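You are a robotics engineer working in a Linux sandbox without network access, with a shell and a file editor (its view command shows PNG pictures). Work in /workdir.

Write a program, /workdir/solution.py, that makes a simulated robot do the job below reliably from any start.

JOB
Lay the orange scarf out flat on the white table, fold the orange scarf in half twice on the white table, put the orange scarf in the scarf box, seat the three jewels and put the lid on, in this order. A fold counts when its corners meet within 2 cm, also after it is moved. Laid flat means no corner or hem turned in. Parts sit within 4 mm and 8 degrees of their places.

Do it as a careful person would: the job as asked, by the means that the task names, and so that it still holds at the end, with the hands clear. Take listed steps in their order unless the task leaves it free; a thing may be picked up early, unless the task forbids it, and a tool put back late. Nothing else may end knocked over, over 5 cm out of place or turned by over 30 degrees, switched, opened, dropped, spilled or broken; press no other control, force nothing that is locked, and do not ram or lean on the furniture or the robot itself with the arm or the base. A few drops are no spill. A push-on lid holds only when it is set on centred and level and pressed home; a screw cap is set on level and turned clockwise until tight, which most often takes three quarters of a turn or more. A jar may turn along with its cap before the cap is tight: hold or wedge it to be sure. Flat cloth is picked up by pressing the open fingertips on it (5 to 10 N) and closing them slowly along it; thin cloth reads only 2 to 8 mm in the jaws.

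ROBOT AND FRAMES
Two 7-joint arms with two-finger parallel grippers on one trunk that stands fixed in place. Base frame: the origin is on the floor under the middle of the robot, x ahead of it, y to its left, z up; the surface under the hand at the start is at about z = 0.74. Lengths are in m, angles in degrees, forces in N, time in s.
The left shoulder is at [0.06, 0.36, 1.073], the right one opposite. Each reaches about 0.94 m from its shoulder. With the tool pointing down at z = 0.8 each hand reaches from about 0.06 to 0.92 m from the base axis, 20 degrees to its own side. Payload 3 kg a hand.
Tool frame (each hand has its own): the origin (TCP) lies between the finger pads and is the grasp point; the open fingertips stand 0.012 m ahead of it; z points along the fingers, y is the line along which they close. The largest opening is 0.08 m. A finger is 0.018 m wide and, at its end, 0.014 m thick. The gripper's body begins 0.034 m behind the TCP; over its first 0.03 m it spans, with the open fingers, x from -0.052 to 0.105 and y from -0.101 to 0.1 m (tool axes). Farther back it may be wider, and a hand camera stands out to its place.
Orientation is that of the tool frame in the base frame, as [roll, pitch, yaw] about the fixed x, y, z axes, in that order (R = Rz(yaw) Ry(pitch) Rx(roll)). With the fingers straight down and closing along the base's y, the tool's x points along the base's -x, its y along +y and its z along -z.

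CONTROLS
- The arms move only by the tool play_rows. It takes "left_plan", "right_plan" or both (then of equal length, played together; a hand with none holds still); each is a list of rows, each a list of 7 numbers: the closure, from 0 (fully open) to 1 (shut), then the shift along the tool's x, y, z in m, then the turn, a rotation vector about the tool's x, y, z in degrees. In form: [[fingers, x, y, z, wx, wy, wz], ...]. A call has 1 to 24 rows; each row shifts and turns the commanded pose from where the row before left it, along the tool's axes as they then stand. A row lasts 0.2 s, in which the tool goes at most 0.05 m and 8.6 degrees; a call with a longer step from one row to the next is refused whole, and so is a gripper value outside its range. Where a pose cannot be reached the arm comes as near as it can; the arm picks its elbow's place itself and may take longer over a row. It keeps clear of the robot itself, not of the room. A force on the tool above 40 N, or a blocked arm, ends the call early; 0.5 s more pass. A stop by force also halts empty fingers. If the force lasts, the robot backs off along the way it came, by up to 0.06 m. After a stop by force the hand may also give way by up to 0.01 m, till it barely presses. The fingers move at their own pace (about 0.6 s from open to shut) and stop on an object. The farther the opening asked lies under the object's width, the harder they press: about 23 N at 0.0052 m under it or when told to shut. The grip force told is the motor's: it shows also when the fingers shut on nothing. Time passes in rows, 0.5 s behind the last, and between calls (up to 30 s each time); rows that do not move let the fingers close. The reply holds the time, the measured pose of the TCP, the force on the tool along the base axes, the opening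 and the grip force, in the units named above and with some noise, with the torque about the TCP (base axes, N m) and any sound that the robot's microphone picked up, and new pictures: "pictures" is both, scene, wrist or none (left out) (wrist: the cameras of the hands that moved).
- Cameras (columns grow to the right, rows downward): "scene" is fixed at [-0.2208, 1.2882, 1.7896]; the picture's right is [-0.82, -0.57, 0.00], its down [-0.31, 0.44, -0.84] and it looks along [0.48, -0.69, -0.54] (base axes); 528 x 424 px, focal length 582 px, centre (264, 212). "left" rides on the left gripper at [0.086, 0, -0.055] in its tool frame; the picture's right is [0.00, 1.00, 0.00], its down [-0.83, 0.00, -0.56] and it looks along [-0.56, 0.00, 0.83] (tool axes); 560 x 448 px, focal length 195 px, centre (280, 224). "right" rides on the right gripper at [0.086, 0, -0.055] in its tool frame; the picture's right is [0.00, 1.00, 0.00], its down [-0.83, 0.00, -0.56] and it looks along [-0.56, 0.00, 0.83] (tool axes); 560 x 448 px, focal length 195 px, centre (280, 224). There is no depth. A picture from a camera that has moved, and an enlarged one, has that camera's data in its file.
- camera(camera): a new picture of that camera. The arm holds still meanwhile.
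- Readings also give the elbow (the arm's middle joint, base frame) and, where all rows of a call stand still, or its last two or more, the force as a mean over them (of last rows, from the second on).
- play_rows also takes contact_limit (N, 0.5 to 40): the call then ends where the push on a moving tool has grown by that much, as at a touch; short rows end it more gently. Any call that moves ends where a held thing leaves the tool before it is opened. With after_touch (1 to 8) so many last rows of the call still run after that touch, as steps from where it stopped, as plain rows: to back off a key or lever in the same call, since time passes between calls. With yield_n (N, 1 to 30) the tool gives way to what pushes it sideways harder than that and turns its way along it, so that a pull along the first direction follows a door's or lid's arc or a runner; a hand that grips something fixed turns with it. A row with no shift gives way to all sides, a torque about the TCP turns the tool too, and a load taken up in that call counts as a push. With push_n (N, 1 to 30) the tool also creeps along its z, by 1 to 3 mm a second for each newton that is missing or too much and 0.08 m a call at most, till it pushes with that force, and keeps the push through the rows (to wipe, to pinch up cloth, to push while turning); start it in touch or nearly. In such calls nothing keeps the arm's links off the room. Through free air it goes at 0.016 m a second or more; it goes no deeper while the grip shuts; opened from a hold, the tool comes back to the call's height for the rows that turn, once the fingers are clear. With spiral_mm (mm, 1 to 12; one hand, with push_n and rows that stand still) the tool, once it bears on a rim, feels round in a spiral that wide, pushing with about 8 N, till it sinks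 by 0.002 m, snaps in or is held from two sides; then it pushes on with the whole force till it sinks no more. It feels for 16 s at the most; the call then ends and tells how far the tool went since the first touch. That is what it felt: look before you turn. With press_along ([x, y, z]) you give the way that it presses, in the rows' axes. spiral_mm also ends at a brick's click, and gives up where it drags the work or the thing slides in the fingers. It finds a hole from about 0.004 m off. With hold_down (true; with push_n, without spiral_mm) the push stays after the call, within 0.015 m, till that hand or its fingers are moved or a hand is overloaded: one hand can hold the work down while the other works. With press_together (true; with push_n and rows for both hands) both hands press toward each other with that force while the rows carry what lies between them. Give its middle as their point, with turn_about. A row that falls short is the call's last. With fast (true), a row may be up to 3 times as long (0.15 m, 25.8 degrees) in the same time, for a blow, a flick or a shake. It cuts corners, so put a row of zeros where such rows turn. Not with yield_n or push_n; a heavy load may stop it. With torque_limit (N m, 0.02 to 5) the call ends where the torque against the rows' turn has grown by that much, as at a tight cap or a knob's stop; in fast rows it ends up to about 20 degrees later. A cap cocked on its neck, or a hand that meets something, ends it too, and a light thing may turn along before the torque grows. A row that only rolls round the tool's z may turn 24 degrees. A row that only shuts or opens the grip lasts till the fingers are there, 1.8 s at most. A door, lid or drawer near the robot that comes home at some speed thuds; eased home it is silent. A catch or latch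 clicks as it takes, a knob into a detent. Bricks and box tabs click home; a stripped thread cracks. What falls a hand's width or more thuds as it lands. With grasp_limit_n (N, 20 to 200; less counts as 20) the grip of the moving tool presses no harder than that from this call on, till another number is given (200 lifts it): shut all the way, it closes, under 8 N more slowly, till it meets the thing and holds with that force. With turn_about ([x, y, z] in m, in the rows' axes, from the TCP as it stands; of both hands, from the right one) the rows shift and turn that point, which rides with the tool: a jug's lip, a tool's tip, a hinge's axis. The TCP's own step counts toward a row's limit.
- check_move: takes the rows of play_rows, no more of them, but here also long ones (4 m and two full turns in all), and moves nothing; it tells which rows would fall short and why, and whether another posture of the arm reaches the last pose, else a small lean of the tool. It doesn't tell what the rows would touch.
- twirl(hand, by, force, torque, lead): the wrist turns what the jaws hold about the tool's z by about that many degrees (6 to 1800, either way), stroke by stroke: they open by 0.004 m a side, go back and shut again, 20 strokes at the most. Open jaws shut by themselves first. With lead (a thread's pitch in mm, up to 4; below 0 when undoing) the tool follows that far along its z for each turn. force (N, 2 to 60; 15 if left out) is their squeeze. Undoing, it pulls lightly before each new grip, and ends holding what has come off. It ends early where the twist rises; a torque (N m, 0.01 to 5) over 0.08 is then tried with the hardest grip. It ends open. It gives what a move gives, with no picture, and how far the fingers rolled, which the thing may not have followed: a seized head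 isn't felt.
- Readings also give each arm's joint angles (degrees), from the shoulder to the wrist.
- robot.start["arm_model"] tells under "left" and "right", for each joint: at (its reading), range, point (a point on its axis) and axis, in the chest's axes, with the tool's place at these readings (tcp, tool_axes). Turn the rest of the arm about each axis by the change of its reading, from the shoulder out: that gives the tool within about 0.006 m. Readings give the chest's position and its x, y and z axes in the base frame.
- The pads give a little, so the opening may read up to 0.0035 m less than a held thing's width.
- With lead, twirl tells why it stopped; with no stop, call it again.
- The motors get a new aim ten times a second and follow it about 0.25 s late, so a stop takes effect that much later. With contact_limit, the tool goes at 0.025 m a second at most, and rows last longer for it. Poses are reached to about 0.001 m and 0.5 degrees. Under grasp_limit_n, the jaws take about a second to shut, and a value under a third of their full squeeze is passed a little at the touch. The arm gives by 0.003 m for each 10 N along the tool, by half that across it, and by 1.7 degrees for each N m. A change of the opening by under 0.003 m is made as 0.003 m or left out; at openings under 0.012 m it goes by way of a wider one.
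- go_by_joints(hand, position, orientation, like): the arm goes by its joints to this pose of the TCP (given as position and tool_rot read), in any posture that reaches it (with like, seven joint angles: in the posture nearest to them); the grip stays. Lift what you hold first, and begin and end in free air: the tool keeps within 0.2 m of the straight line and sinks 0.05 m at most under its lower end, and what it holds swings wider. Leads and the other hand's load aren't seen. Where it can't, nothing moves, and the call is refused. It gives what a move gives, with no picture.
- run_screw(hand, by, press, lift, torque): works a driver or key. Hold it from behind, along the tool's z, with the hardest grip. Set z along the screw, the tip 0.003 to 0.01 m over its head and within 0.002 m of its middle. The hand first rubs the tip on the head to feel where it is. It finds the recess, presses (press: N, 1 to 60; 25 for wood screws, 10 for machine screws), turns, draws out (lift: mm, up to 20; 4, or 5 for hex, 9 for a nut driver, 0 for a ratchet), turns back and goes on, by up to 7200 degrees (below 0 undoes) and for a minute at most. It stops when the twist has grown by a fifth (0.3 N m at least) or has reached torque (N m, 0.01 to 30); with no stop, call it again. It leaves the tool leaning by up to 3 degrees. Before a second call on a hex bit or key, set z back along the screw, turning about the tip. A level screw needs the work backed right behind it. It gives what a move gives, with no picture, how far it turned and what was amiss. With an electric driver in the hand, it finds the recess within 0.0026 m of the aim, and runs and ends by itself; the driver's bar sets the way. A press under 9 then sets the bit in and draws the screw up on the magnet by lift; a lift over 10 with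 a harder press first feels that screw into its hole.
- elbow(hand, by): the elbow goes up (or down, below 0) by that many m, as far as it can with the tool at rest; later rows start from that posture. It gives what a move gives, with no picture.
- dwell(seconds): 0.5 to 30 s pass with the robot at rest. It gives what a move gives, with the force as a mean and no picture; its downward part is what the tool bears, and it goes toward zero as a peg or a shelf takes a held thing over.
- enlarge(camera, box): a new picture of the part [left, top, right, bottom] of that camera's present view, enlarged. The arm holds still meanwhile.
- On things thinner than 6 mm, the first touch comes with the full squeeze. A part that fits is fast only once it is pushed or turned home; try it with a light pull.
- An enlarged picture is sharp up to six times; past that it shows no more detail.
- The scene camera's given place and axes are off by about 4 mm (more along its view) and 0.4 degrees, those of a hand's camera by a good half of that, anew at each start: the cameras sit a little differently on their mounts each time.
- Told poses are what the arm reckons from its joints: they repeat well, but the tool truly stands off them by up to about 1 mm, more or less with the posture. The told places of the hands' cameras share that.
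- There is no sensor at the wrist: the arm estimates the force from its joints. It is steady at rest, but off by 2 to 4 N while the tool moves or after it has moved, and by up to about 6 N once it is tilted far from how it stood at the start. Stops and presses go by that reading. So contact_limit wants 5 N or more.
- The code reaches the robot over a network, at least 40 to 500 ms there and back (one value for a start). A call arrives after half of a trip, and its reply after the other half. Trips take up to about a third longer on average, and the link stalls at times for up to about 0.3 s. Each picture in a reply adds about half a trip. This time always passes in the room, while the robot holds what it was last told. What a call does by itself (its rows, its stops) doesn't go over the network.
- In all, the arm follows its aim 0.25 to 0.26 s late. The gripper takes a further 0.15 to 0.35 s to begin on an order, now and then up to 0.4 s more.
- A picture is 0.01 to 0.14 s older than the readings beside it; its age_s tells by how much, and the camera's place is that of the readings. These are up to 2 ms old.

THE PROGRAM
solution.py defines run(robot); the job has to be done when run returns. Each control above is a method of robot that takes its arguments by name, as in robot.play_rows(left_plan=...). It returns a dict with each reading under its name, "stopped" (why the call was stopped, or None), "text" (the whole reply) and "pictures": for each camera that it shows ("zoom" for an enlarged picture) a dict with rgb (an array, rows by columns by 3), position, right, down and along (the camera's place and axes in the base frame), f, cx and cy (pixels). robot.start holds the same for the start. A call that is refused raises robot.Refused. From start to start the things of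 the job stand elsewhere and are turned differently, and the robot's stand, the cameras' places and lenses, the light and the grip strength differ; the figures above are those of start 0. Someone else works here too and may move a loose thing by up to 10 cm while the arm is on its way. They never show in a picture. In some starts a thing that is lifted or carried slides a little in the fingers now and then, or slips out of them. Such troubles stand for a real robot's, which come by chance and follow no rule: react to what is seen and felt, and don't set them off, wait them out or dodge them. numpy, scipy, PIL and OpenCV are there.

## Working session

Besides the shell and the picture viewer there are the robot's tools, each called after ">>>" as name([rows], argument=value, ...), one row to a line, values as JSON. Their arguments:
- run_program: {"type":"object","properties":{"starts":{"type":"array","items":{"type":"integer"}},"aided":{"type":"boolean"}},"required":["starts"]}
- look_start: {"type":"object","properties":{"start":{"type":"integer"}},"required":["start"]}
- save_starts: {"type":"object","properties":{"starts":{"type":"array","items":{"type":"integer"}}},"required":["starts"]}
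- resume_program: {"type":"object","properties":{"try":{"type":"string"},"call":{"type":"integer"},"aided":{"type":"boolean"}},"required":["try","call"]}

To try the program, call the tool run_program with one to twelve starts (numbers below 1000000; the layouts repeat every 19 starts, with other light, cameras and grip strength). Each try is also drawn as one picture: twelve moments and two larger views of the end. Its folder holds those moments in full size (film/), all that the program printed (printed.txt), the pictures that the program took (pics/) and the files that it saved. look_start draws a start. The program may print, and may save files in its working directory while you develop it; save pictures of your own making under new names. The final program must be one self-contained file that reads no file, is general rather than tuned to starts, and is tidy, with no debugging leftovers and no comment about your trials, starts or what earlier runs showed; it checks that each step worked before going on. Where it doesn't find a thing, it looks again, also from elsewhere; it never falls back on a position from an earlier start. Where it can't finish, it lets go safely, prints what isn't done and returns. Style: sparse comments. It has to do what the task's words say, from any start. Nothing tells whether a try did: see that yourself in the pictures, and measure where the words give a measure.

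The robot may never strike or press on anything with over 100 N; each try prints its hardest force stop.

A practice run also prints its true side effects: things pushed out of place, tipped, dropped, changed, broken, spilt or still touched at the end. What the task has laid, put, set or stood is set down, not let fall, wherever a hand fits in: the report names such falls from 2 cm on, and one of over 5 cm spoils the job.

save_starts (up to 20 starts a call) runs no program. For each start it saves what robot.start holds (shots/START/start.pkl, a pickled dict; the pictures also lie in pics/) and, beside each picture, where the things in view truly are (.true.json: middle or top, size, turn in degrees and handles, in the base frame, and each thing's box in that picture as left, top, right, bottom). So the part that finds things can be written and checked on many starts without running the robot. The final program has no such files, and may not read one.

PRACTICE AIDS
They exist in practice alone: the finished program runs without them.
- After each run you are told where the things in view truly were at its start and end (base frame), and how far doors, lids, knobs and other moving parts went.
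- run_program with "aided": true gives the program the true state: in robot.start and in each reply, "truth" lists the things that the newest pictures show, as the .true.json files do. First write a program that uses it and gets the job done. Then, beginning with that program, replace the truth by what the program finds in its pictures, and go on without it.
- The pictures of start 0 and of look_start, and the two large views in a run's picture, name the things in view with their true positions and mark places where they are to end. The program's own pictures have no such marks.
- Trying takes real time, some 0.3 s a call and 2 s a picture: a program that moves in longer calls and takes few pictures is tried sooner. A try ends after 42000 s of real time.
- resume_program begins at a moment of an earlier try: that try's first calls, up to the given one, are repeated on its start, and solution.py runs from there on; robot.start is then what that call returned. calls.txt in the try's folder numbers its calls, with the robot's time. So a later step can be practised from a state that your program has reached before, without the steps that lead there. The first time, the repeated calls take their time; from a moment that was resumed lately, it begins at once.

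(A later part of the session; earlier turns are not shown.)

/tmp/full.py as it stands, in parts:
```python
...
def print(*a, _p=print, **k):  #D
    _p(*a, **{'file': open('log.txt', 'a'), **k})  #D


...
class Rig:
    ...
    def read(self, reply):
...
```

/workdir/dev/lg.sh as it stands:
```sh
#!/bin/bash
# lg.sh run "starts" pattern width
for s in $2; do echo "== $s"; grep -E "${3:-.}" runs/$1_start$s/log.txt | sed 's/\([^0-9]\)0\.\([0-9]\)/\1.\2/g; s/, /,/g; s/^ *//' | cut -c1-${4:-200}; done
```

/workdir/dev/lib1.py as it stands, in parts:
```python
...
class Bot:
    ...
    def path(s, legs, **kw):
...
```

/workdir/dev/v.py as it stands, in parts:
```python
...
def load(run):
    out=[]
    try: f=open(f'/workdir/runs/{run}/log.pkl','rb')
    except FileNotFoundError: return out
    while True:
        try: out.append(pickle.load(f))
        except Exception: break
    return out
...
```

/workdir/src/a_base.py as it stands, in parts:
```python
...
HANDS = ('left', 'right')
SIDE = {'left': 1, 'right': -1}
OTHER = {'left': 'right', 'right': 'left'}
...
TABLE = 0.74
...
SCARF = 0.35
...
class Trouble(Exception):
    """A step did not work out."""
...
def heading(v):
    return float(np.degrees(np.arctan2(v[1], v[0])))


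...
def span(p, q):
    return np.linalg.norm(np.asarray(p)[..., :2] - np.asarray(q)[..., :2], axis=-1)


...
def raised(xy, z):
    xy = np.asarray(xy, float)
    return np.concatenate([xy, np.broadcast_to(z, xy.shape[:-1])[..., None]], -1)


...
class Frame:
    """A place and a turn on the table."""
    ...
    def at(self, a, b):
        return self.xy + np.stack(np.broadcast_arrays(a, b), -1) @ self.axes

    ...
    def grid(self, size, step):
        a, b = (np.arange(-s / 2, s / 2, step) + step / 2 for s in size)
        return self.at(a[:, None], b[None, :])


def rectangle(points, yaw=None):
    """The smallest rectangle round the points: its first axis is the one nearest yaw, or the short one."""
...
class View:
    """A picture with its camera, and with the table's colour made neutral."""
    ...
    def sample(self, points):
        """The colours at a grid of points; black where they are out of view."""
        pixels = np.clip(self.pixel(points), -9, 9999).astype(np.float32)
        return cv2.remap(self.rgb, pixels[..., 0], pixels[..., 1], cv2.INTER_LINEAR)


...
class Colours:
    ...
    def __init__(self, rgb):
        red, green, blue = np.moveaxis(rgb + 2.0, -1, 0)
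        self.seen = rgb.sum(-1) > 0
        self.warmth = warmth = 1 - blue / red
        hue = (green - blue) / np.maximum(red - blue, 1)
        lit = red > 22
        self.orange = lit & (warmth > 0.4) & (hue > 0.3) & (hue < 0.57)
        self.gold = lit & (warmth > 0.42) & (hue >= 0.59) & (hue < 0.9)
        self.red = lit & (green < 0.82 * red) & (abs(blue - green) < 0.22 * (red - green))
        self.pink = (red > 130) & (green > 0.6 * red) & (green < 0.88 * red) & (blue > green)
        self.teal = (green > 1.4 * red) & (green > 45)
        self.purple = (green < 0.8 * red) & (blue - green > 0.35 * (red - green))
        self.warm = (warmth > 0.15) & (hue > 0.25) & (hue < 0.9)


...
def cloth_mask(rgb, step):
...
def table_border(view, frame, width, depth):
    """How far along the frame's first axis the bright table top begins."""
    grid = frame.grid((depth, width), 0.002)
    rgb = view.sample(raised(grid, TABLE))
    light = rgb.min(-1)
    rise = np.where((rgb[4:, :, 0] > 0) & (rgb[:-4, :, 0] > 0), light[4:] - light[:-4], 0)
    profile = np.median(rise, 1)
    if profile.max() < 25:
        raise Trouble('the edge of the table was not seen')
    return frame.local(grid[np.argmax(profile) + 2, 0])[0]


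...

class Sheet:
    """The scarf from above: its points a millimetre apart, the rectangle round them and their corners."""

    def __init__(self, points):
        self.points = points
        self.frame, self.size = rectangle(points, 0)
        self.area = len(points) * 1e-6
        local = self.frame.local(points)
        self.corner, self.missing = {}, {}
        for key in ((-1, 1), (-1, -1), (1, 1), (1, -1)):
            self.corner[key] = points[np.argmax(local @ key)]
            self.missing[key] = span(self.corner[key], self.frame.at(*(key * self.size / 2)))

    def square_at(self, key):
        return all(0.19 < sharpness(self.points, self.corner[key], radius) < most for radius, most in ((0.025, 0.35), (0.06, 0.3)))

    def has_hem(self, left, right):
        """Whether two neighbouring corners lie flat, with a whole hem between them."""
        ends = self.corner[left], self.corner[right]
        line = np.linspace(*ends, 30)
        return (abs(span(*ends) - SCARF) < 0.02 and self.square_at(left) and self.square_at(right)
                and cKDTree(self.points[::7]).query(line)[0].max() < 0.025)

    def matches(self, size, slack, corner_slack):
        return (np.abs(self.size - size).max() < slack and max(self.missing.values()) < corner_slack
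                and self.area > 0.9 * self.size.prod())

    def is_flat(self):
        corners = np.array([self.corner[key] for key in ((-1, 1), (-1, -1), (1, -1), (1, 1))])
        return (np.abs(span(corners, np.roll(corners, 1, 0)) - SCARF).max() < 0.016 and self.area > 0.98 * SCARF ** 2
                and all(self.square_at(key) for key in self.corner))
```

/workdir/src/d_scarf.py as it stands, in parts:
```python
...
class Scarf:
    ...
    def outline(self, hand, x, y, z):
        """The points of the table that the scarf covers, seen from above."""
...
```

View /workdir/pics/a.png

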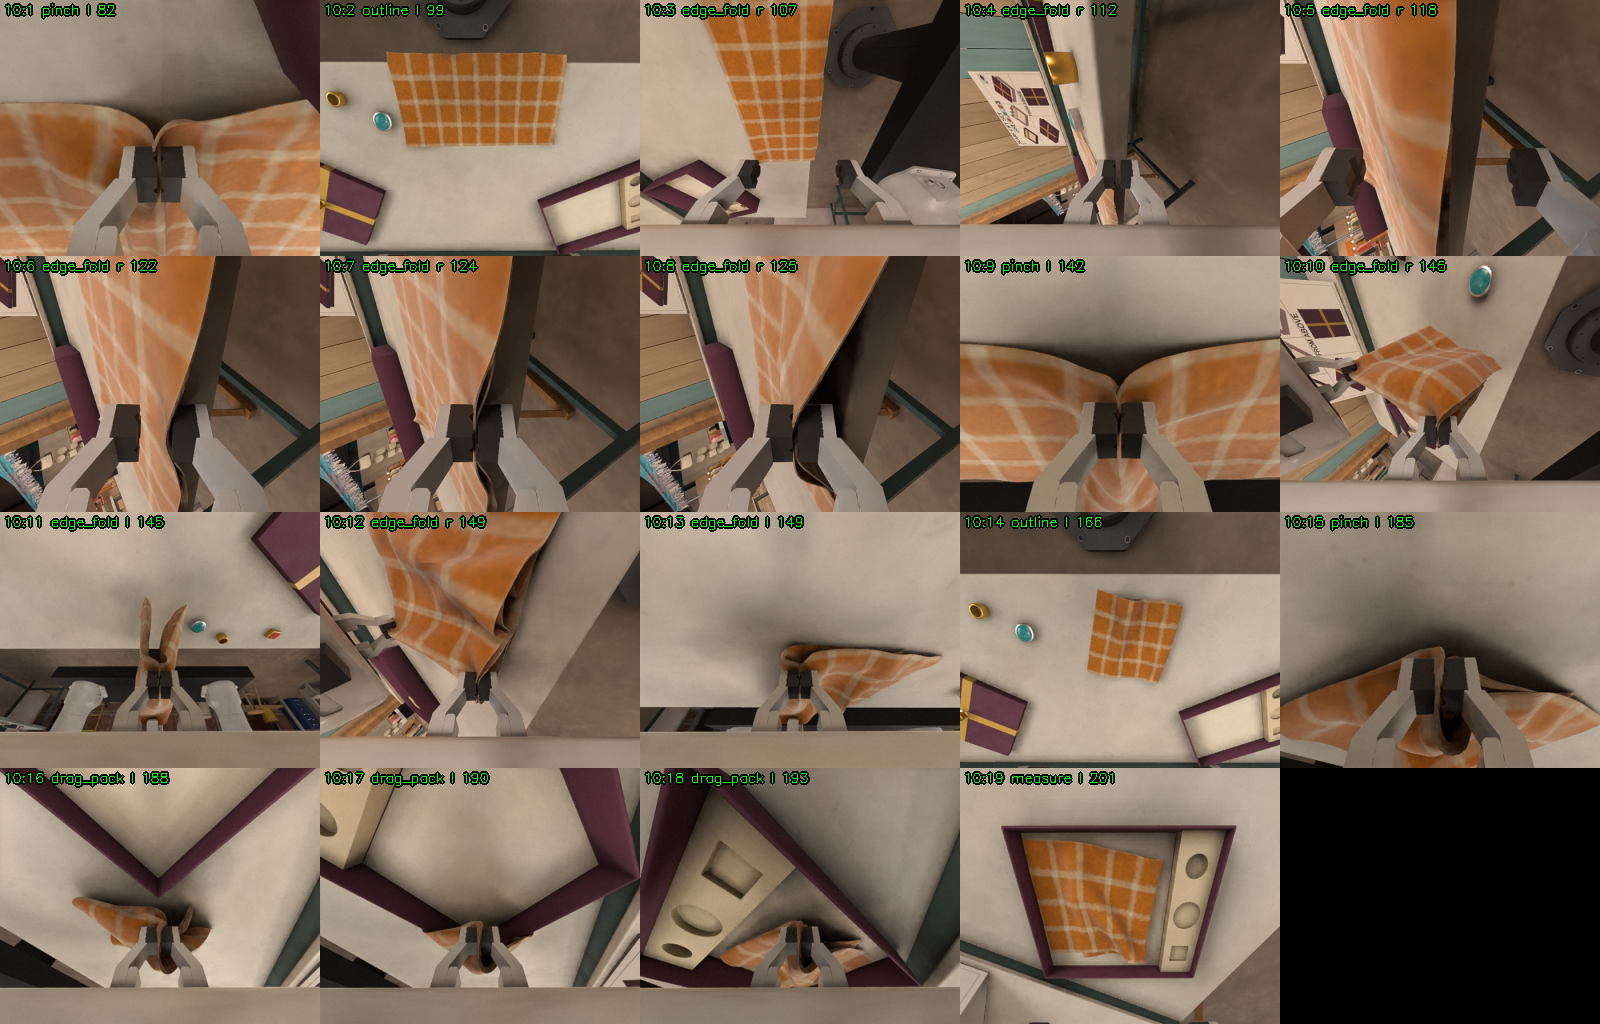

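```bash
cd /workdir && cat dev/top.py; cat dev/flat.py; dev/lg.sh 026 "38 39 40 41 42 44 45 46 49 51 52 55" "watch|TROUBLE" 100 | awk '/^==/{n=0; print; next} n<5{n++; print}' | sed 's/\[[^]]*\] \[[01,]*\].*//' | cut -c1-110 | paste -sd' ' | sed 's/==/\n==/g'
```

```text
# top.py run:idx ... -> rectified top views (dev)
import sys, numpy as np
sys.path[:0]=['/workdir/dev']; from v import load, sheet
exec(open('/workdir/src/a_base.py').read())
ims=[];kw={'cols':4,'w':450}; half=0.24
for a in sys.argv[1:]:
    if '=' in a:
        k,v=a.split('=')
        if k=='half': half=float(v)
        else: kw[k]=int(v)
        continue
    run,_,sel=a.partition(':'); r,s=run.split('_'); P=load(f'{r}_start{s}')
    for x in sel.split(','):
      for i in ([int(x)] if x.lstrip('-').isdigit() else [i for i,p in enumerate(P) if p['tag']==x]):
        p=P[i]; v=View(p['pic'],p['white'],p['mount']); t=p['truth']['orange scarf']
        c=np.array(t['centre'][:2]); g=Frame(c).grid((half*1.6*1.05,half*2*1.05),half/450)[::-1,::-1]
        im=v.sample(raised(g,TABLE+.002)).copy()
        for q in t['own_corners']:
            ij=np.unravel_index(np.argmin(span(g,q)),g.shape[:2]); cv2.circle(im,(int(ij[1]),int(ij[0])),5,(0,0,255) if q[2]<.747 else (0,255,255),2)
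        ims.append((im,f"{s}:{i} {p['tag']} {p['t']:.0f} open {t['lies_open']}"))
sheet(ims,**kw)
# flat.py run [least]: measures of the outlines that lie mostly open
import sys, glob, numpy as np
sys.path[:0]=['/workdir/dev']; from v import load
exec(open('/workdir/src/a_base.py').read())
lo=float(sys.argv[2]) if len(sys.argv)>2 else .85
for d in sorted(glob.glob(f'/workdir/runs/{sys.argv[1]}_start*')):
    P=load(d.split('/')[-1])
    for i,p in enumerate(P):
        t=p['truth'].get('orange scarf')
        if p['tag']!='outline' or not t or t['lies_open']<lo: continue
        v=View(p['pic'],p['white'],p['mount']); g=Frame(t['centre']).grid((.46,.6),.001)
        s=Sheet(g[cloth_mask(v.sample(raised(g,TABLE+.002)),.001)])
        K=[(-1,1),(1,1),(1,-1),(-1,-1)]; c=np.array([s.corner[k] for k in K]); T=np.array(t['own_corners'])
        f=lambda a:' '.join(f'{x*1000:3.0f}' for x in a)
        print(d.split('start')[-1],i,t['lies_open'],'area %.3f'%(s.area/.35**2),'sides',f(span(c,np.roll(c,1,0))),'| sh25',f([sharpness(s.points,q,.025)/10 for q in c]),'| sh60',f([sharpness(s.points,q,.06)/10 for q in c]),'| miss',f([s.missing[k] for k in K]),'| true off',f([span(T,q).min() for q in c]),'z',f([T[np.argmin(span(T,q)),2]-.74 for q in c]))

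== 38 81|3 watch [.1474,.2794] .0313 -5.0694  173|23 TROUBLE the scarf slipped from the fingers ['run','fold_and_pack','lay_flat','open_out','lay_ 196|25 watch [.353,.1578] .0313 9.5742  291|42 watch [.3592,.3539] .1192 -.5846  328|47 watch [.3548,.356] .1214 1.269  
== 39 80|3 watch [.135,.268] .0268 -15.2551  225|30 watch [.4873,.234] .0605 -44.8175  324|48 watch [.3573,.3527] .1151 2.9918  361|53 watch [.3609,.357] .123 -3.3665  399|57 watch [.1795,.3674] .0614 1.1812  
== 40 59|3 watch [.1559,.2786] .0297 -.5846  198|30 watch [.3605,.3523] .121 1.2873  235|36 watch [.3585,.3555] .1213 -2.1038  277|42 watch [.3479,.3574] .119 -.5673  308|46 watch [.3239,.3627] .1116 -2.114  
== 41 102|4 TROUBLE the round brooch was missed ['run','fold_and_pack','clear_with_left','move','take_jewe 154|6 watch [.1385,.2499] .0257 -14.9314  255|27 watch [.3629,.3577] .1227 2.663  298|34 watch [.3606,.357] .1228 -2.1543  335|39 watch [.3583,.3565] .1228 -.8814  
== 42 70|3 watch [.1546,.2884] .0318 7.289  118|12 TROUBLE the ring was missed ['clear_with_right','move','take_jewel','grip'] {'left': [.56,.44 245|39 watch [.3434,.3393] .0756 .4658  374|63 TROUBLE the second corner was not pinched ['run','fold_and_pack','lay_flat','open_out','take_ 404|65 watch [.1728,.4699] .0405 -5.2624  
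== 44 105|5 watch [.1576,.2756] .0286 -40.7026  222|27 watch [.3596,.3534] .1225 1.2508  334|50 watch [.2353,.4687] .0618 44.4242  429|65 watch [.5021,.2373] .0581 -44.5233  518|80 watch [.3736,.323] .0923 1.5482  
== 45 47|2 TROUBLE the ring was missed ['run','fold_and_pack','clear_with_left','move','take_jewel','grip' 67|2 TROUBLE the ring is not where it was ['run','fold_and_pack','clear_with_left','move','take_jewe 139|5 watch [.1297,.293] .0256 -28.8278  290|33 watch [.0646,.148] .0056 24.1022  382|49 watch [.3623,.3566] .1218 -4.7479  
== 46 67|3 watch [.163,.2499] .0275 -16.6144  192|26 TROUBLE stopped in row 1 (left hand): the force on the tool passed its limit at 43 N (the rea 227|29 watch [.1561,.2479] .0286 3.4166  360|55 TROUBLE the second corner was not pinched ['run','fold_and_pack','lay_flat','open_out','take_ 387|57 watch [.211,.382] .0455 .0  
== 49 80|3 watch [.132,.2924] .0264 -29.0938  227|31 watch [.3605,.3383] .114 1.023  314|49 TROUBLE the scarf slipped from the fingers ['run','fold_and_pack','lay_flat','spread_over_edg 340|51 watch [.3454,.1896] .0443 -19.1511  397|60 TROUBLE the scarf is not where it was ['run','fold_and_pack','lay_flat','open_out','take_apex 
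== 51 50|2 TROUBLE stopped in row 11 (left hand): the held thing left the tool; the commanded pose is now  67|3 watch [.1411,.3189] .031 -11.9442  227|31 watch [.36,.3474] .1179 1.4581  265|36 watch [.3591,.3539] .1222 -2.6352  303|41 watch [.3536,.3539] .1212 -.6228  
== 52 92|4 watch [.1305,.2925] .026 -29.0546  208|29 TROUBLE the scarf slipped from the fingers ['run','fold_and_pack','lay_flat','spread_over_edg 235|31 watch [.3525,.234] .0503 -20.453  335|48 watch [.3563,.3598] .1206 3.221  374|53 watch [.351,.3511] .1182 .2076  
== 55 56|2 TROUBLE stopped in row 9 (left hand): the held thing left the tool; the commanded pose is now t 104|4 watch [.1425,.2745] .0247 -38.7152  164|16 TROUBLE the round brooch was missed ['clear_with_right','move','take_jewel','grip'] {'left':  287|40 watch [.357,.3505] .1119 2.7927  328|46 watch [.3521,.3521] .1194 -2.0008 
```

```bash
cd /workdir && python3 - <<'EOF' > /tmp/sel.txt
import sys; sys.path[:0]=['/workdir/dev']; from v import load
want={38:[291],39:[324],40:[198],41:[255],44:[222,518],45:[382],49:[227],51:[227],52:[335],55:[287],42:[245]}
out=[]
for s,ts in want.items():
    P=load(f'026_start{s}')
    out.append(f'026_{s}:'+','.join(str(min(range(len(P)),key=lambda i:abs(P[i]['t']-t))) for t in ts))
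print(' '.join(out))
EOF
cat /tmp/sel.txt; python3 dev/top.py cols=4 w=400 half=0.25 $(cat /tmp/sel.txt)
```

```text
026_38:27 026_39:28 026_40:19 026_41:22 026_44:20,40 026_45:37 026_49:22 026_51:24 026_52:28 026_55:27 026_42:22
```

View /workdir/pics/a.png

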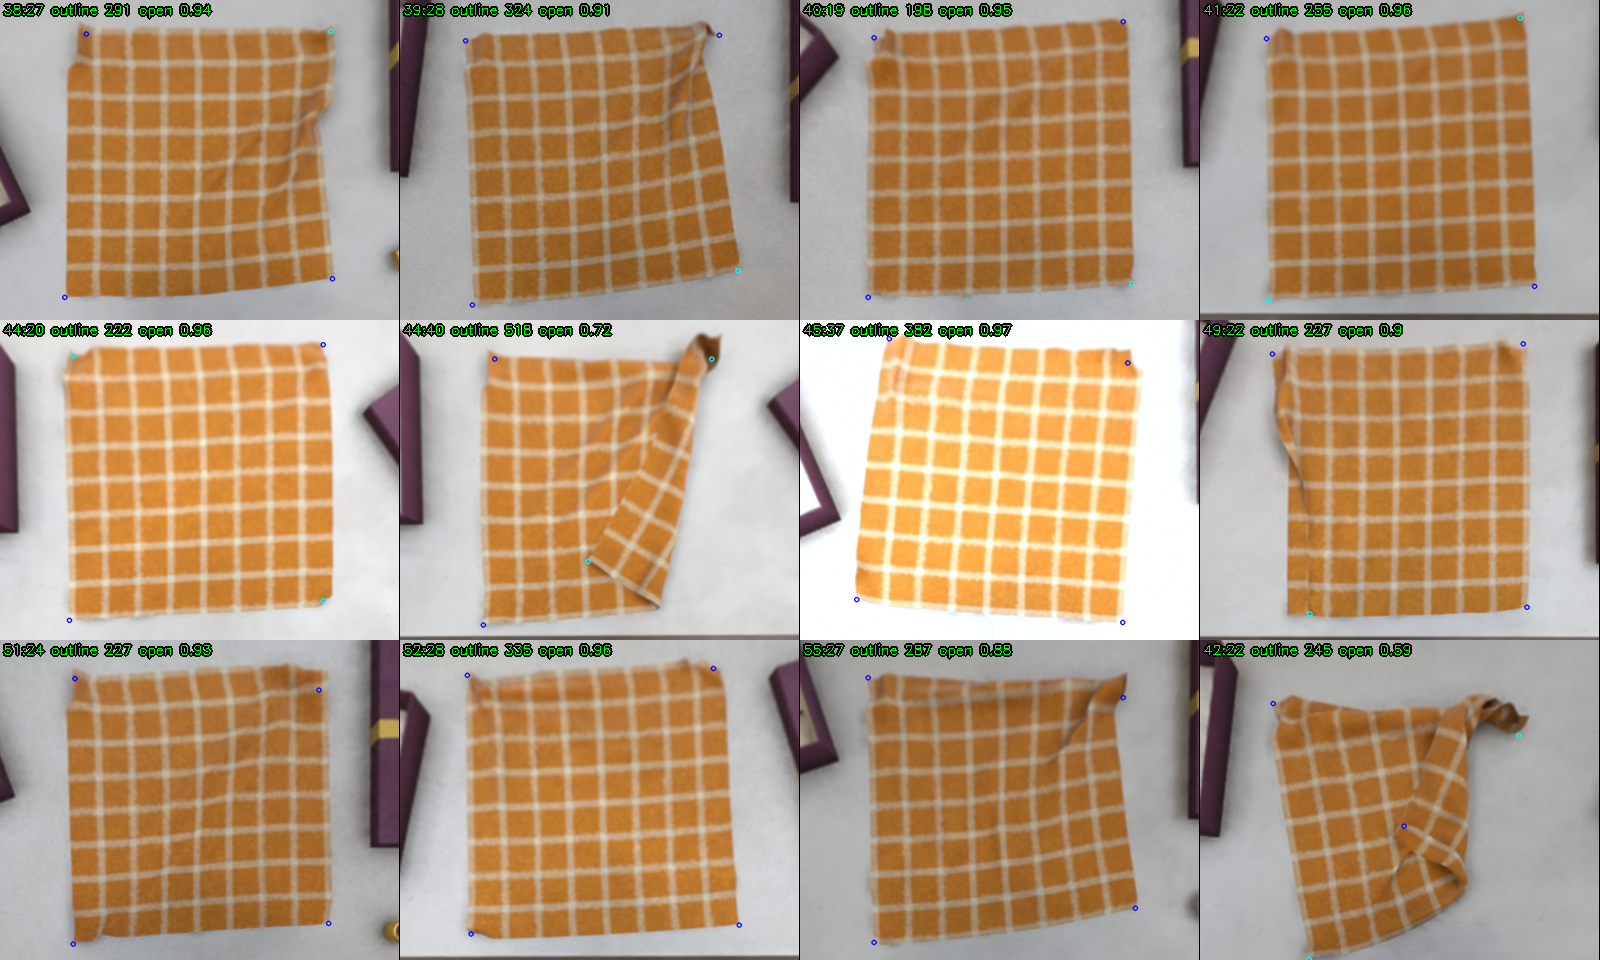

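```bash
cd /workdir && python3 - <<'EOF' > /tmp/sel.txt
import sys; sys.path[:0]=['/workdir/dev']; from v import load
want={38:[328],39:[361],40:[235,277],41:[298,335],51:[265,303],52:[374],55:[328,365],45:[420]}
out=[]
for s,ts in want.items():
    P=load(f'026_start{s}')
    out.append(f'026_{s}:'+','.join(str(min((i for i in range(len(P)) if P[i]['tag']=='outline'),key=lambda i:abs(P[i]['t']-t))) for t in ts))
print(' '.join(out))
EOF
cat /tmp/sel.txt; python3 dev/top.py cols=4 w=400 half=0.25 $(cat /tmp/sel.txt)
```

```text
026_38:29 026_39:30 026_40:21,23 026_41:24,26 026_51:26,28 026_52:30 026_55:29,31 026_45:39
```

View /workdir/pics/a.png

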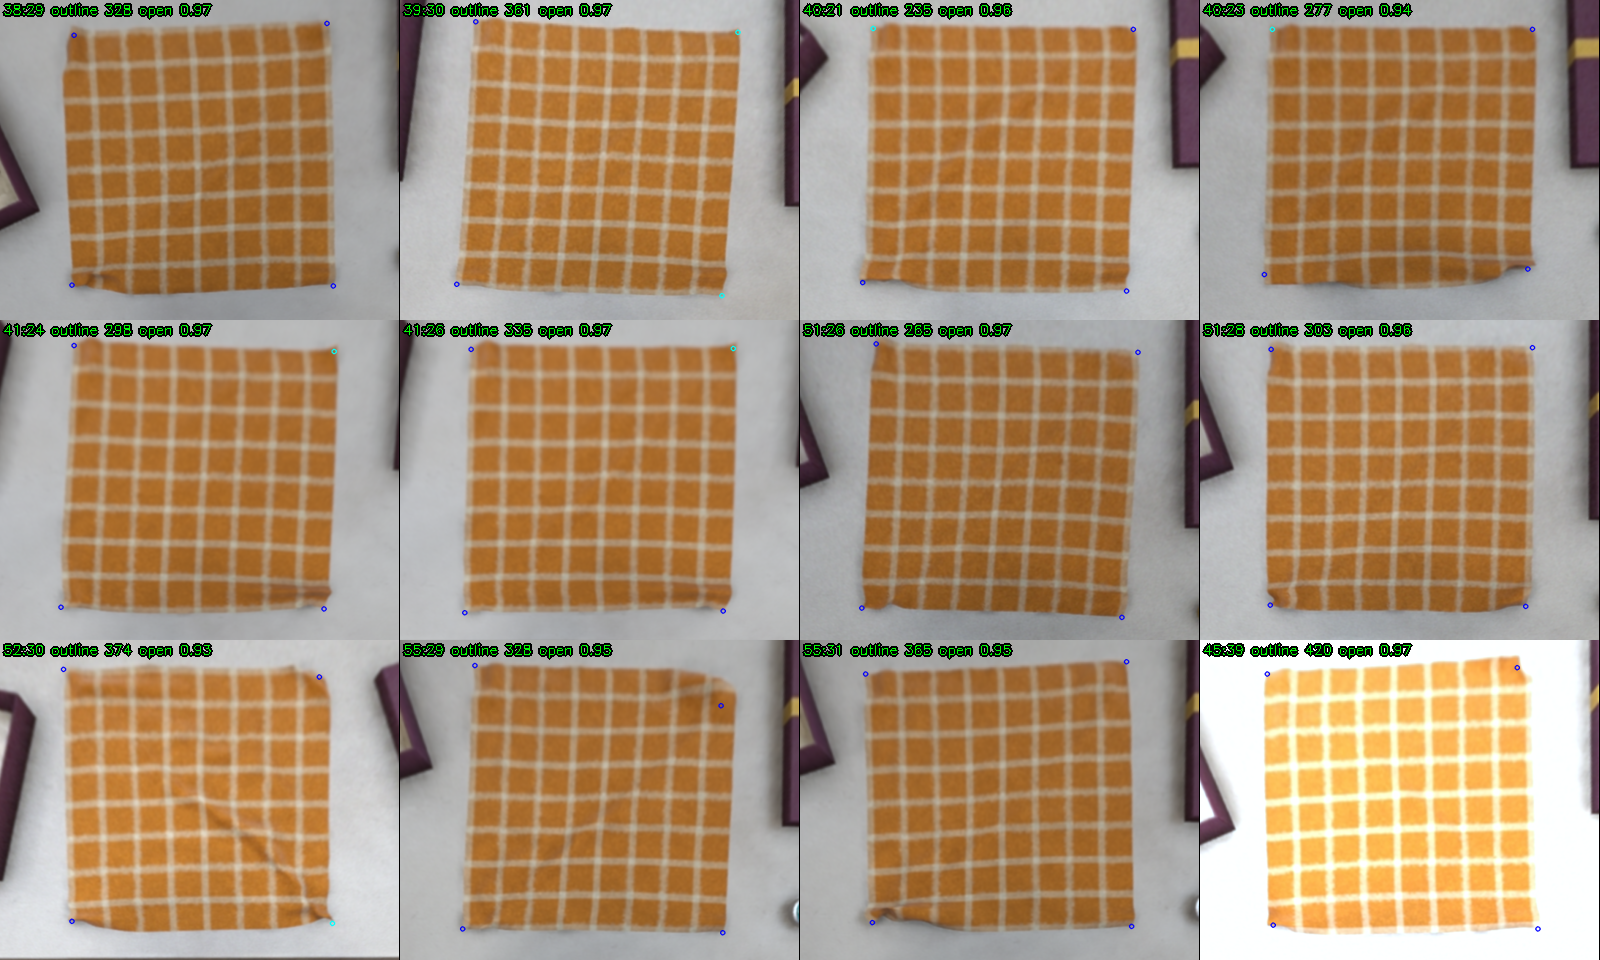

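```bash
cd /workdir && dev/lg.sh 026 "38 39 40 41 42 44 45 46 49 51 52 55" "taut" 90 | sed "s/'left': //; s/'right': //; s/|[0-9]* taut//" | paste -sd' ' | sed 's/==/\n==/g' | cut -c1-330; dev/lg.sh 026 49 "." 170 | awk -F'|' '$1>=340 && $1<=400' | cut -c1-200; python3 - <<'EOF'
import sys, numpy as np; sys.path[:0]=['/workdir/dev']; from v import load
exec(open('/workdir/src/a_base.py').read())
for s in (45,44,38):
  P=load(f'026_start{s}')
  for p in [q for q in P if q['tag']=='outline' and q['hand']=='left'][:3]:
    raw=p['pic']['rgb'].astype(float); v=View(p['pic'],p['white'],p['mount']); t=p['truth']['orange scarf']
    g=Frame(t['centre']).grid((.06,.06),.001); c=v.sample(raised(g,t['centre'][2])).reshape(-1,3); c=c[c[:,2]<np.percentile(c[:,2],55)]
    hue=(c[:,1]-c[:,2])/(c[:,0]-c[:,2])
    print(s,p['t'],p['white'].round(2),np.median(c,0).round(),np.percentile(hue,[5,50,95]).round(2),'sat',(raw.min(-1)>250).mean().round(2))
EOF
```

```text
== 38 167 .2914 .4261 {.0032,.0} 245 .326 .417 {.004,.0032} 275 .28 .3069 {.0028,.0018} 
== 39 161 .3778 .4781 {.0019,.0015} 209 .28 .3005 {.0023,.0015} 278 .3925 .4755 {.0034,.0068} 307 .28 .2769 {.0023,.0042} 504 .31 .384 {.0027,.0023} 534 .28 .2965 {.0027,.0023} 602 .42 .4782 {.0023,.0019} 645 .28 .2925 {.0023,.0019} 743 .3581 .4746 {.003,.0023} 774 .28 .27 {.0023,.003} 838 .4119 .4792 {.0038,.0015} 
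== 40 144 .3623 .4688 {.0025,.0017} 180 .28 .2971 {.002,.0017} 
== 41 208 .3662 .4769 {.0025,.002} 238 .28 .3024 {.002,.002} 479 .376 .4468 {.0028,.0027} 678 .2654 .3149 {.0025,.0025} 709 .28 .3122 {.0017,.0003} 831 .3739 .4784 {.0015,.0018} 870 .28 .2902 {.0021,.0018} 
== 42 192 .3636 .4478 {.0032,.0019} 227 .28 .2923 {.0019,.0019} 303 .3836 .4735 {.0042,.0032} 467 .3633 .467 {.0029,.0029} 497 .28 .2852 {.0022,.0026} 580 .3622 .4766 {.0032,.0029} 610 .28 .283 {.0013,.0026} 704 .3813 .4758 {.0016,.0032} 742 .28 .2888 {.0022,.0022} 
== 44 175 .3622 .4497 {.0115,.0022} 205 .28 .2882 {.0022,.0022} 271 .3773 .4761 {.0029,.0018} 318 .28 .2914 {.0022,.0018} 386 .3915 .475 {.0032,.0018} 413 .28 .3027 {.0022,.0018} 476 .3955 .4779 {.0029,.0018} 501 .28 .2931 {.0022,.0018} 577 .375 .4793 {.0022,.0029} 611 .28 .3171 {.0025,.0025} 
== 45 243 .3778 .474 {.0036,.0029} 273 .28 .2986 {.0026,.0022} 336 .3601 .4323 {.0019,.0019} 366 .28 .2939 {.0024,.0019} 614 .365 .436 {.0022,.0024} 644 .28 .2989 {.0022,.0022} 723 .3931 .475 {.0022,.0026} 756 .28 .3008 {.0022,.0026} 847 .2808 .3346 {.0026,.0019} 881 .28 .3166 {.0024,.0017} 
== 46 160 .3213 .375 {.0022,.0018} 281 .3856 .4628 {.0022,.0018} 436 .3157 .3832 {.0029,.0022} 472 .28 .2745 {.0022,.0022} 597 .3901 .4687 {.0022,.0022} 625 .28 .2918 {.0022,.0018} 776 .3662 .4732 {.0032,.0025} 807 .28 .2861 {.0018,.0025} 
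== 49 159 .295 .3763 {.002,.0012} 210 .28 .2875 {.0019,.0012} 278 .3878 .4737 {.0033,.0021} 308 .28 .3181 {.0021,.0} 387 .3832 .4741 {.0022,.0019} 
== 51 178 .3781 .4759 {.0023,.0019} 210 .28 .2937 {.0023,.0019} 354 .4172 .4786 {.0017,.0019} 386 .28 .2895 {.0019,.0021} 852 .3695 .4479 {.0025,.0021} 878 .28 .276 {.0021,.0021} 
== 52 171 .3037 .3874 {.0026,.0023} 201 .28 .3036 {.002,.0} 285 .419 .4778 {.002,.0026} 318 .28 .3101 {.002,.0023} 564 .3816 .4784 {.0029,.0023} 596 .28 .3026 {.0029,.002} 860 .3521 .4517 {.0038,.0029} 
== 55 241 .3823 .4774 {.002,.002} 269 .28 .286 {.002,.002}
340|51 watch [.3454,.1896] .0443 -19.1511 [.0081,.0349,.012,.1517] [1,0,1,0] [[.515,.2,.745],[.783,.1,.744],[.478,.207,.743],[.567,.027,.742]] .36
340|51 tip [.7805,.0899] .9883
352|53 pinched {'left': .0022} [[.518,.2,.745],[.774,.091,.767],[.481,.207,.743],[.568,.027,.742]] .35
369|56 trail [.4955,-.0818] 47.7628 .2763 [[.598,.064,.741],[.775,.207,.841],[.599,.045,.744],[.494,-.081,.741]] .43
381|57 pinched {'right': .0019} [[.597,.064,.741],[.775,.207,.841],[.599,.045,.744],[.508,-.066,.761]] .43
387|58 taut .3832 .4741 {'left': .0022,'right': .0019}
397|60 TROUBLE the scarf is not where it was ['run','fold_and_pack','lay_flat','open_out','take_apex','outline'] {'left': [.59,.038,1.1,.1,-.1,.1],'right': [.456,-.289,.7
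45 139.0 [1.   0.91 0.81] [239. 157.  69.] [0.43 0.51 0.54] sat 0.12
45 253.1 [1.   0.91 0.81] [253. 170.  73.] [0.52 0.53 0.56] sat 0.13
45 288.8 [1.   0.91 0.81] [254. 182.  79.] [0.57 0.59 0.62] sat 0.16
44 104.7 [1.   0.87 0.74] [169. 106.  46.] [0.45 0.48 0.51] sat 0.0
44 189.3 [1.   0.87 0.74] [191. 121.  48.] [0.47 0.5  0.52] sat 0.0
44 221.6 [1.   0.87 0.74] [219. 141.  56.] [0.51 0.52 0.52] sat 0.0
38 81.4 [1.   0.9  0.83] [154. 101.  46.] [0.46 0.51 0.52] sat 0.0
38 195.9 [1.   0.9  0.83] [148.  96.  41.] [0.45 0.5  0.52] sat 0.0
38 255.6 [1.   0.9  0.83] [156.  99.  39.] [0.49 0.51 0.52] sat 0.0
```

```bash
cd /workdir && sed -n 1,200p dev/mock.py | cut -c1-220; cat dev/vis.py | cut -c1-220
```

```text
"""Kinematic dry run: catches Python errors, refused rows and poses out of reach."""
import sys, json, glob, numpy as np
sys.path.insert(0,'/workdir')
import solution as S
from scipy.spatial.transform import Rotation as R
class Robot:
    class Refused(Exception): pass
    def __init__(s):
        s.p={'left':np.array([.53,.3,1.03]),'right':np.array([.59,-.27,1.05])}; s.R={h:R.from_euler('xyz',[180,0,180],degrees=True) for h in s.p}
        s.w={h:.08 for h in s.p}; s.t=0; s.thing=.002; s.start=s.reply(); s.worst={}
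    def reply(s,stopped=None):
        r={'clock':s.t,'stopped':stopped,'text':''}
        for h in s.p: r.update({h+'_position':s.p[h].copy(),h+'_tool_rot':s.R[h].as_euler('xyz',degrees=True),h+'_grip_width':s.w[h],h+'_joint angles':[-S.SIDE[h]*S.heading(s.p[h][:2]-S.shoulder(h))]*7})
        return r
    def play_rows(s,**k):
        fr=[f for f in __import__('traceback').extract_stack() if 'solution' in f.filename]
        names=[f.name for f in fr if f.name not in('send','play','go','haul','run','<module>')]
        n=max(len(k.get(h+'_plan',[])) for h in s.p); assert 1<=n<=24
        for i in range(n):
            for h in s.p:
                if h+'_plan' not in k: continue
                row=np.array(k[h+'_plan'][i]); assert np.linalg.norm(row[1:4])<=.05 and np.linalg.norm(row[4:])<=8.6,(names,row)
                s.p[h]=s.p[h]+s.R[h].apply(row[1:4]); s.R[h]=s.R[h]*R.from_rotvec(row[4:],degrees=True)
                s.w[h]=max((1-row[0])*.08, s.thing if row[0]>.99 else 0)
                f=s.R[h].as_matrix()[:,2]; w=s.p[h]-.21*f-np.array([.06,.36*S.SIDE[h],1.073]); L=np.hypot(w@f,np.linalg.norm(np.cross(w,f))-.088)
                if L>.712: s.worst[names[-1]+h[0]]=round(max(L,s.worst.get(names[-1]+h[0],0)),3)
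            s.t+=.2
            if k.get('contact_limit') and names[-1]=='lower' and i==n-2: return s.reply('touch')
            if k.get('contact_limit') and names[-1]=='stretch' and i==n-4: return s.reply('touch')
        s.t+=1
        return s.reply()
for k in map(int,sys.argv[1:]):
    T={}
    for f in glob.glob(f'/workdir/shots/{k}/pics/*.true.json'):
        for x in json.load(open(f))['things']: T[x['name']]=x
    ro=Robot(); rig=S.Rig(ro); b=S.Bench(rig); sc=S.Scarf(rig,b); S.D.start=k; F=S.Frame
    c=T['white table']['top']; b.table=F(c); b.edge=c[0]-.264
    b.box=F(T['scarf box']['centre'],T['scarf box']['yaw']); b.lid=F(T['scarf box lid']['centre'],T['scarf box lid']['yaw'])
    b.jewels={n:np.array(T[m]['centre'][:2]) for n,m in (('ring','scarf ring'),('round brooch',)*2,('square brooch',)*2)}
    b.choose_work_area(); y=b.work.xy[1]; e=b.edge
    rig.look=lambda *a,**k:type('V',(),{'sample':lambda s,p:np.full(p.shape,200.)})(); b.survey=lambda *a:None
    S.fit_cuboid=lambda v,f,*a:f
    def close(hand,name,xy): rig.travel(hand,xy,.87,0); ro.thing=S.WIDTH[name]; return F(xy,10)
    b.close_look=close
    tl=S.Bench.take_lid
    def take_lid(hand): ro.thing=.025; tl(b,hand)
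    b.take_lid=take_lid
    rect=lambda x,yy,sx,sy,a=0:F((x,yy),a).grid((sx,sy),.001).reshape(-1,2)
    tri=rect(e-.01,y,.35,.35,45); tri=tri[tri[:,0]>e+.0]
    near=rect(e+.21,y,.35,.35); near=near[(near-(e+.21,y))@(1,-1)<.25]
    far=rect(e+.21,y,.35,.35); far=far[(far-(e+.21,y))@(-1,-1)<.25]
    seq=[rect(.63,y,.13,.27,10),rect(e+.22,y,.4,.1,40),tri,near,far,rect(e+.21,y,.35,.35),rect(e+.12,y,.175,.35),None]
    def outline(hand,x,yy,z):
        rig.travel(hand,(e+x,yy),z,0,gap=.08); ro.thing=.002 if len(seq)>2 else .003
        p=seq.pop(0) if len(seq)>1 else rect(e+.12,sc.lane,.175,.175)
        return p
    sc.outline=outline; sc.seen_corner=lambda h,g,d:np.array(g); sc.seen_near=lambda h,g,r=0:rect(*g,.06,.06)
    tc=S.Scarf.take_trailing_corner
    def trail(): ro.thing=.002; tc(sc)
    sc.take_trailing_corner=trail
    ph=S.Bench.press_home; b.press_home=lambda *a:ph(b,*a) or True
    try:
        sc.fold_and_pack(); t1=ro.t
        for n in S.POCKETS: b.seat(n)
        b.close_box(); print(k,'ok',round(t1),round(ro.t),ro.worst)
    except S.Trouble as t: print(k,'TROUBLE',t,[f.name for f in __import__('traceback').extract_tb(sys.exc_info()[2])],ro.worst)
import sys,glob,numpy as np
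sys.path[:0]=['/workdir','/workdir/dev']
from solution import *
from builtins import print
from v import load
NM={'ring':'scarf ring','round brooch':'round brooch','square brooch':'square brooch'}
bad=n=0
for d in sorted(glob.glob(f'/workdir/runs/{sys.argv[1]}_start*')):
    run=d.split('/')[-1]; P=load(run)
    for i,p in enumerate(P):
        T=p['truth']
        if p['tag'] not in('survey','close_look') or 'scarf box' not in T or 'scarf box lid' not in T: continue
        if p['tag']=='survey' and i>30: continue
        b=Bench(None); b.table=Frame(T['white table']['top'])
        b.box=Frame(T['scarf box']['centre'],T['scarf box']['yaw']); b.lid=Frame(T['scarf box lid']['centre'],T['scarf box lid']['yaw'])
        v=View(p['pic'],p['white'] if p['white'] is not None else table_white(p['pic']),p['mount'])
        if p['tag']=='survey':
            grid=b.table.grid(TABLE_SIZE,0.0015); f=find_jewels(v,grid,0.0015,allowed=b.in_sight(v,grid)); lim=0.02
        else:
            xy=v.on_level(np.array([v.rgb.shape[1]/2,v.rgb.shape[0]/2]),TABLE)
            if b.box.distance(xy,BOX_SIZE)<0: continue
            grid=Frame(xy).grid((0.1,0.1),0.0004); f=find_jewels(v,grid,0.0004,TABLE,b.in_sight(v,grid)); lim=0.002
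            if not f: print(run,i,'nothing')
        for k,pts in f.items():
            n+=1
            e=span(pts.mean(0),T[NM[k]]['centre']) if NM[k] in T else 9
            if e>lim: bad+=1; print(run,i,p['tag'],k,round(e,4),pts.mean(0).round(3))
print(n,bad)
```

```bash
cd /workdir && cp -r src old/src_031 && python3 - <<'EOF'
s=open('src/a_base.py').read()
s=s.replace("""        lit = red > 22
        self.orange = lit & (warmth > 0.4) & (hue > 0.3) & (hue < 0.57)
        self.gold = lit & (warmth > 0.42) & (hue >= 0.59) & (hue < 0.9)
""","""        lit = red > 22
        yellow = np.interp(red, (235, 254), (0.57, 0.67))  # overexposed orange looks yellower
        self.orange = lit & (warmth > 0.4) & (hue > 0.3) & (hue < yellow)
        self.gold = lit & (warmth > 0.42) & (hue >= yellow + 0.02) & (hue < 0.9)
""")
s=s.replace('''    grid = frame.grid((depth, width), 0.002)
    rgb = view.sample(raised(grid, TABLE))
    light = rgb.min(-1)
    rise = np.where((rgb[4:, :, 0] > 0) & (rgb[:-4, :, 0] > 0), light[4:] - light[:-4], 0)
    profile = np.median(rise, 1)
    if profile.max() < 25:
        raise Trouble('the edge of the table was not seen')
    return frame.local(grid[np.argmax(profile) + 2, 0])[0]
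''','''    grid = frame.grid((depth, width), 0.001)
    rgb = view.sample(raised(grid, TABLE))
    light = rgb.min(-1)
    rise = np.where((rgb[6:, :, 0] > 0) & (rgb[:-6, :, 0] > 0), light[6:] - light[:-6], 0)
    profile = np.median(rise, 1)
    if profile.max() < 20:
        raise Trouble('the edge of the table was not seen')
    return frame.local(grid[3:-3, 0][profile > 0.7 * profile.max()])[:, 0].mean()
''')
a=s.index('class Sheet:')
s=s[:a]+'''class Sheet:
    """The scarf from above: its points a millimetre apart, and the four straight sides that fit its outline."""

    CORNERS = NEAR_LEFT, NEAR_RIGHT, FAR_RIGHT, FAR_LEFT = (-1, 1), (-1, -1), (1, -1), (1, 1)

    def __init__(self, points):
        self.points = points
        self.frame, self.size = rectangle(points, 0)
        self.area = len(points) * 1e-6
        local = self.frame.local(points)
        sides = {(axis, sign): self.fit_side(local, axis, sign) for axis in (0, 1) for sign in (-1, 1)}
        self.corner, self.tip, self.missing = {}, {}, {}
        for key in self.CORNERS:
            (a, b), (c, d) = sides[0, key[0]], sides[1, key[1]]
            self.corner[key] = self.frame.at(*np.linalg.lstsq([[1, -a], [-c, 1]], [b, d], rcond=None)[0])
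            self.tip[key] = points[np.argmax(local @ key)]
            self.missing[key] = span(points, self.corner[key]).min()
        self.sides = np.array([span(self.corner[key], self.corner[self.CORNERS[i - 3]]) for i, key in enumerate(self.CORNERS)])

    def fit_side(self, local, axis, sign):
        places = np.linspace(-0.38, 0.38, 15) * self.size[1 - axis]
        outmost = [sign * (sign * local[np.abs(local[:, 1 - axis] - place) < 0.002, axis]).max(initial=-1) for place in places]
        return theilslopes(outmost, places)[:2]

    def middle(self, first, second):
        return (self.corner[first] + self.corner[second]) / 2

    def matches(self, size, slack):
        """Whether the near, right, far and left side are as long as those of a rectangle, with all its corners there."""
        return (np.abs(self.sides - np.tile(size[::-1], 2)).max() < slack and max(self.missing.values()) < slack
                and self.area > (1 - 3 * slack) * np.prod(size))

    def has_near_hem(self):
        ends = self.tip[self.NEAR_LEFT], self.tip[self.NEAR_RIGHT]
        return (self.area > 0.6 * SCARF ** 2 and -0.05 < span(*ends) - SCARF < 0.02 and abs(heading(ends[0] - ends[1]) - 90) < 25
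                and cKDTree(self.points[::7]).query(np.linspace(*ends, 30))[0].max() < 0.015)
'''
s=s.replace("from scipy.spatial.transform import Rotation\n","from scipy.spatial.transform import Rotation\nfrom scipy.stats import theilslopes\n")
open('src/a_base.py','w').write(s)
EOF
cat > dev/flat.py <<'EOF'
# flat.py run [least]: measures of the outlines that lie mostly open
import sys, glob, numpy as np
sys.path[:0]=['/workdir/dev']; from v import load
exec(open('/workdir/src/a_base.py').read())
lo=float(sys.argv[2]) if len(sys.argv)>2 else .85
for d in sorted(glob.glob(f'/workdir/runs/{sys.argv[1]}_start*')):
    P=load(d.split('/')[-1]); n=0
    for i,p in enumerate(P):
        t=p['truth'].get('orange scarf')
        if p['tag']!='outline' or not t or t['lies_open']<lo or p['hand']!='left': continue
        n+=1
        if n>3: break
        v=View(p['pic'],p['white'],p['mount']); g=Frame(t['centre']).grid((.46,.6),.001); e=p['truth']['white table']['top'][0]-.264; g=g[g[:,0,0]>e+.003]
        s=Sheet(g[cloth_mask(v.sample(raised(g,TABLE+.002)),.001)])
        T=np.array(t['own_corners']); c=[s.corner[k] for k in s.CORNERS]
        f=lambda a:' '.join(f'{x*1000:3.0f}' for x in a)
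        print(d.split('start')[-1],i,t['lies_open'],'area %.3f'%(s.area/.35**2),'sides',f(s.sides),'| miss',f(s.missing.values()),'| true off',f([span(T,q).min() for q in c]),'| hem',int(s.has_near_hem()),'edge %.1f'%(1000*table_border(v,Frame((e,v.origin[1])),.5,.03)))
EOF
python3 dev/flat.py 026 .85
```

```text
38 27 0.94 area 0.973 sides 356 337 336 362 | miss  10  11   1  14 | true off   9   9  11  26 | hem 1 edge 0.5
38 29 0.97 area 0.991 sides 346 348 357 347 | miss  13   4   5  12 | true off  14   2   6  19 | hem 1 edge 1.0
39 28 0.91 area 0.940 sides 358 334 314 359 | miss   9   9   1   5 | true off   7  10  27   6 | hem 1 edge -0.5
39 30 0.97 area 1.004 sides 351 346 353 355 | miss   8   3   4   3 | true off   5   3   7   4 | hem 1 edge -0.5
39 46 0.97 area 1.000 sides 351 352 345 352 | miss  12   5  12   5 | true off  15   3  15   7 | hem 1 edge -0.5
40 19 0.95 area 0.988 sides 353 350 344 349 | miss  11   5   5  10 | true off   5   5   8   9 | hem 1 edge 0.5
40 21 0.96 area 0.990 sides 345 349 353 348 | miss  10   6   5   4 | true off   9   4   7   7 | hem 1 edge 0.5
40 23 0.94 area 0.972 sides 350 336 354 345 | miss   4  22   5   4 | true off  17  20   8   7 | hem 1 edge 0.5
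41 22 0.96 area 1.001 sides 353 354 343 349 | miss   4   6   4   4 | true off   2   5   8   4 | hem 1 edge 0.0
41 24 0.97 area 1.002 sides 355 341 349 360 | miss  13   9   2   4 | true off   8   7   7   8 | hem 1 edge 0.0
41 26 0.97 area 1.003 sides 353 342 352 355 | miss   8   6   3   4 | true off   2  11   8   8 | hem 1 edge 0.0
42 41 0.88 area 0.920 sides 358 310 317 361 | miss  13  10   0  14 | true off   6  11  17  13 | hem 1 edge 0.5
44 20 0.96 area 1.000 sides 348 346 352 358 | miss   6  13  11  10 | true off   2  17  10  18 | hem 1 edge 0.5
44 47 0.97 area 1.005 sides 350 355 350 350 | miss   5   3  18   1 | true off   5   2  37   4 | hem 1 edge 0.5
44 49 0.97 area 0.995 sides 344 346 353 354 | miss  14   3  17   0 | true off  16   5  36   2 | hem 1 edge 0.5
45 30 0.97 area 0.780 sides 449 469 339 331 | miss 101  22 120  64 | true off  99  33 124  88 | hem 1 edge -0.5
45 31 0.97 area 0.065 sides 260  46 171 101 | miss  95  19   2   5 | true off  86  29  35 148 | hem 0 edge 0.0
45 37 0.97 area 0.995 sides 360 356 342 347 | miss  14   6  14   6 | true off  11   2  23  10 | hem 1 edge -0.5
46 43 0.96 area 0.979 sides 346 348 348 343 | miss   7   6   2   6 | true off   1   4   4  14 | hem 1 edge -0.5
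46 49 0.95 area 0.987 sides 354 348 342 355 | miss   6   5  15  17 | true off   4   5  19  19 | hem 1 edge -0.5
46 51 0.96 area 0.990 sides 346 343 355 353 | miss   6   6  18   9 | true off   5   9  20   9 | hem 1 edge -0.5
49 22 0.9 area 0.931 sides 308 352 332 353 | miss   5   8   8   3 | true off  20   6   8   7 | hem 1 edge 0.5
51 24 0.93 area 0.962 sides 342 343 345 342 | miss   1   6  11  10 | true off   6   5  37  12 | hem 1 edge 0.5
51 26 0.97 area 0.998 sides 349 350 353 347 | miss   2   4  11   4 | true off   2   6   6   5 | hem 1 edge 0.5
51 28 0.96 area 0.989 sides 348 348 353 346 | miss  10  12   9   4 | true off   8  10   3   7 | hem 1 edge 0.5
52 28 0.96 area 0.984 sides 352 354 340 344 | miss  11   4  15   2 | true off   9   4  19   5 | hem 1 edge 0.5
52 30 0.93 area 0.965 sides 341 340 353 347 | miss  16  11  15   6 | true off  15   8  19   2 | hem 1 edge 0.5
52 32 0.9 area 0.926 sides 346 314 351 342 | miss  14   0  15   6 | true off  17  20  18   4 | hem 0 edge 1.0
55 27 0.88 area 0.913 sides 352 308 321 359 | miss  12  11   0   3 | true off  11  10  24   0 | hem 1 edge -0.5
55 29 0.95 area 0.975 sides 347 342 346 350 | miss   5   3  20   5 | true off   1   4  50   4 | hem 1 edge 0.0
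55 31 0.95 area 0.978 sides 348 356 350 335 | miss   7   9   7   3 | true off   8   7   5   2 | hem 1 edge -0.5
```

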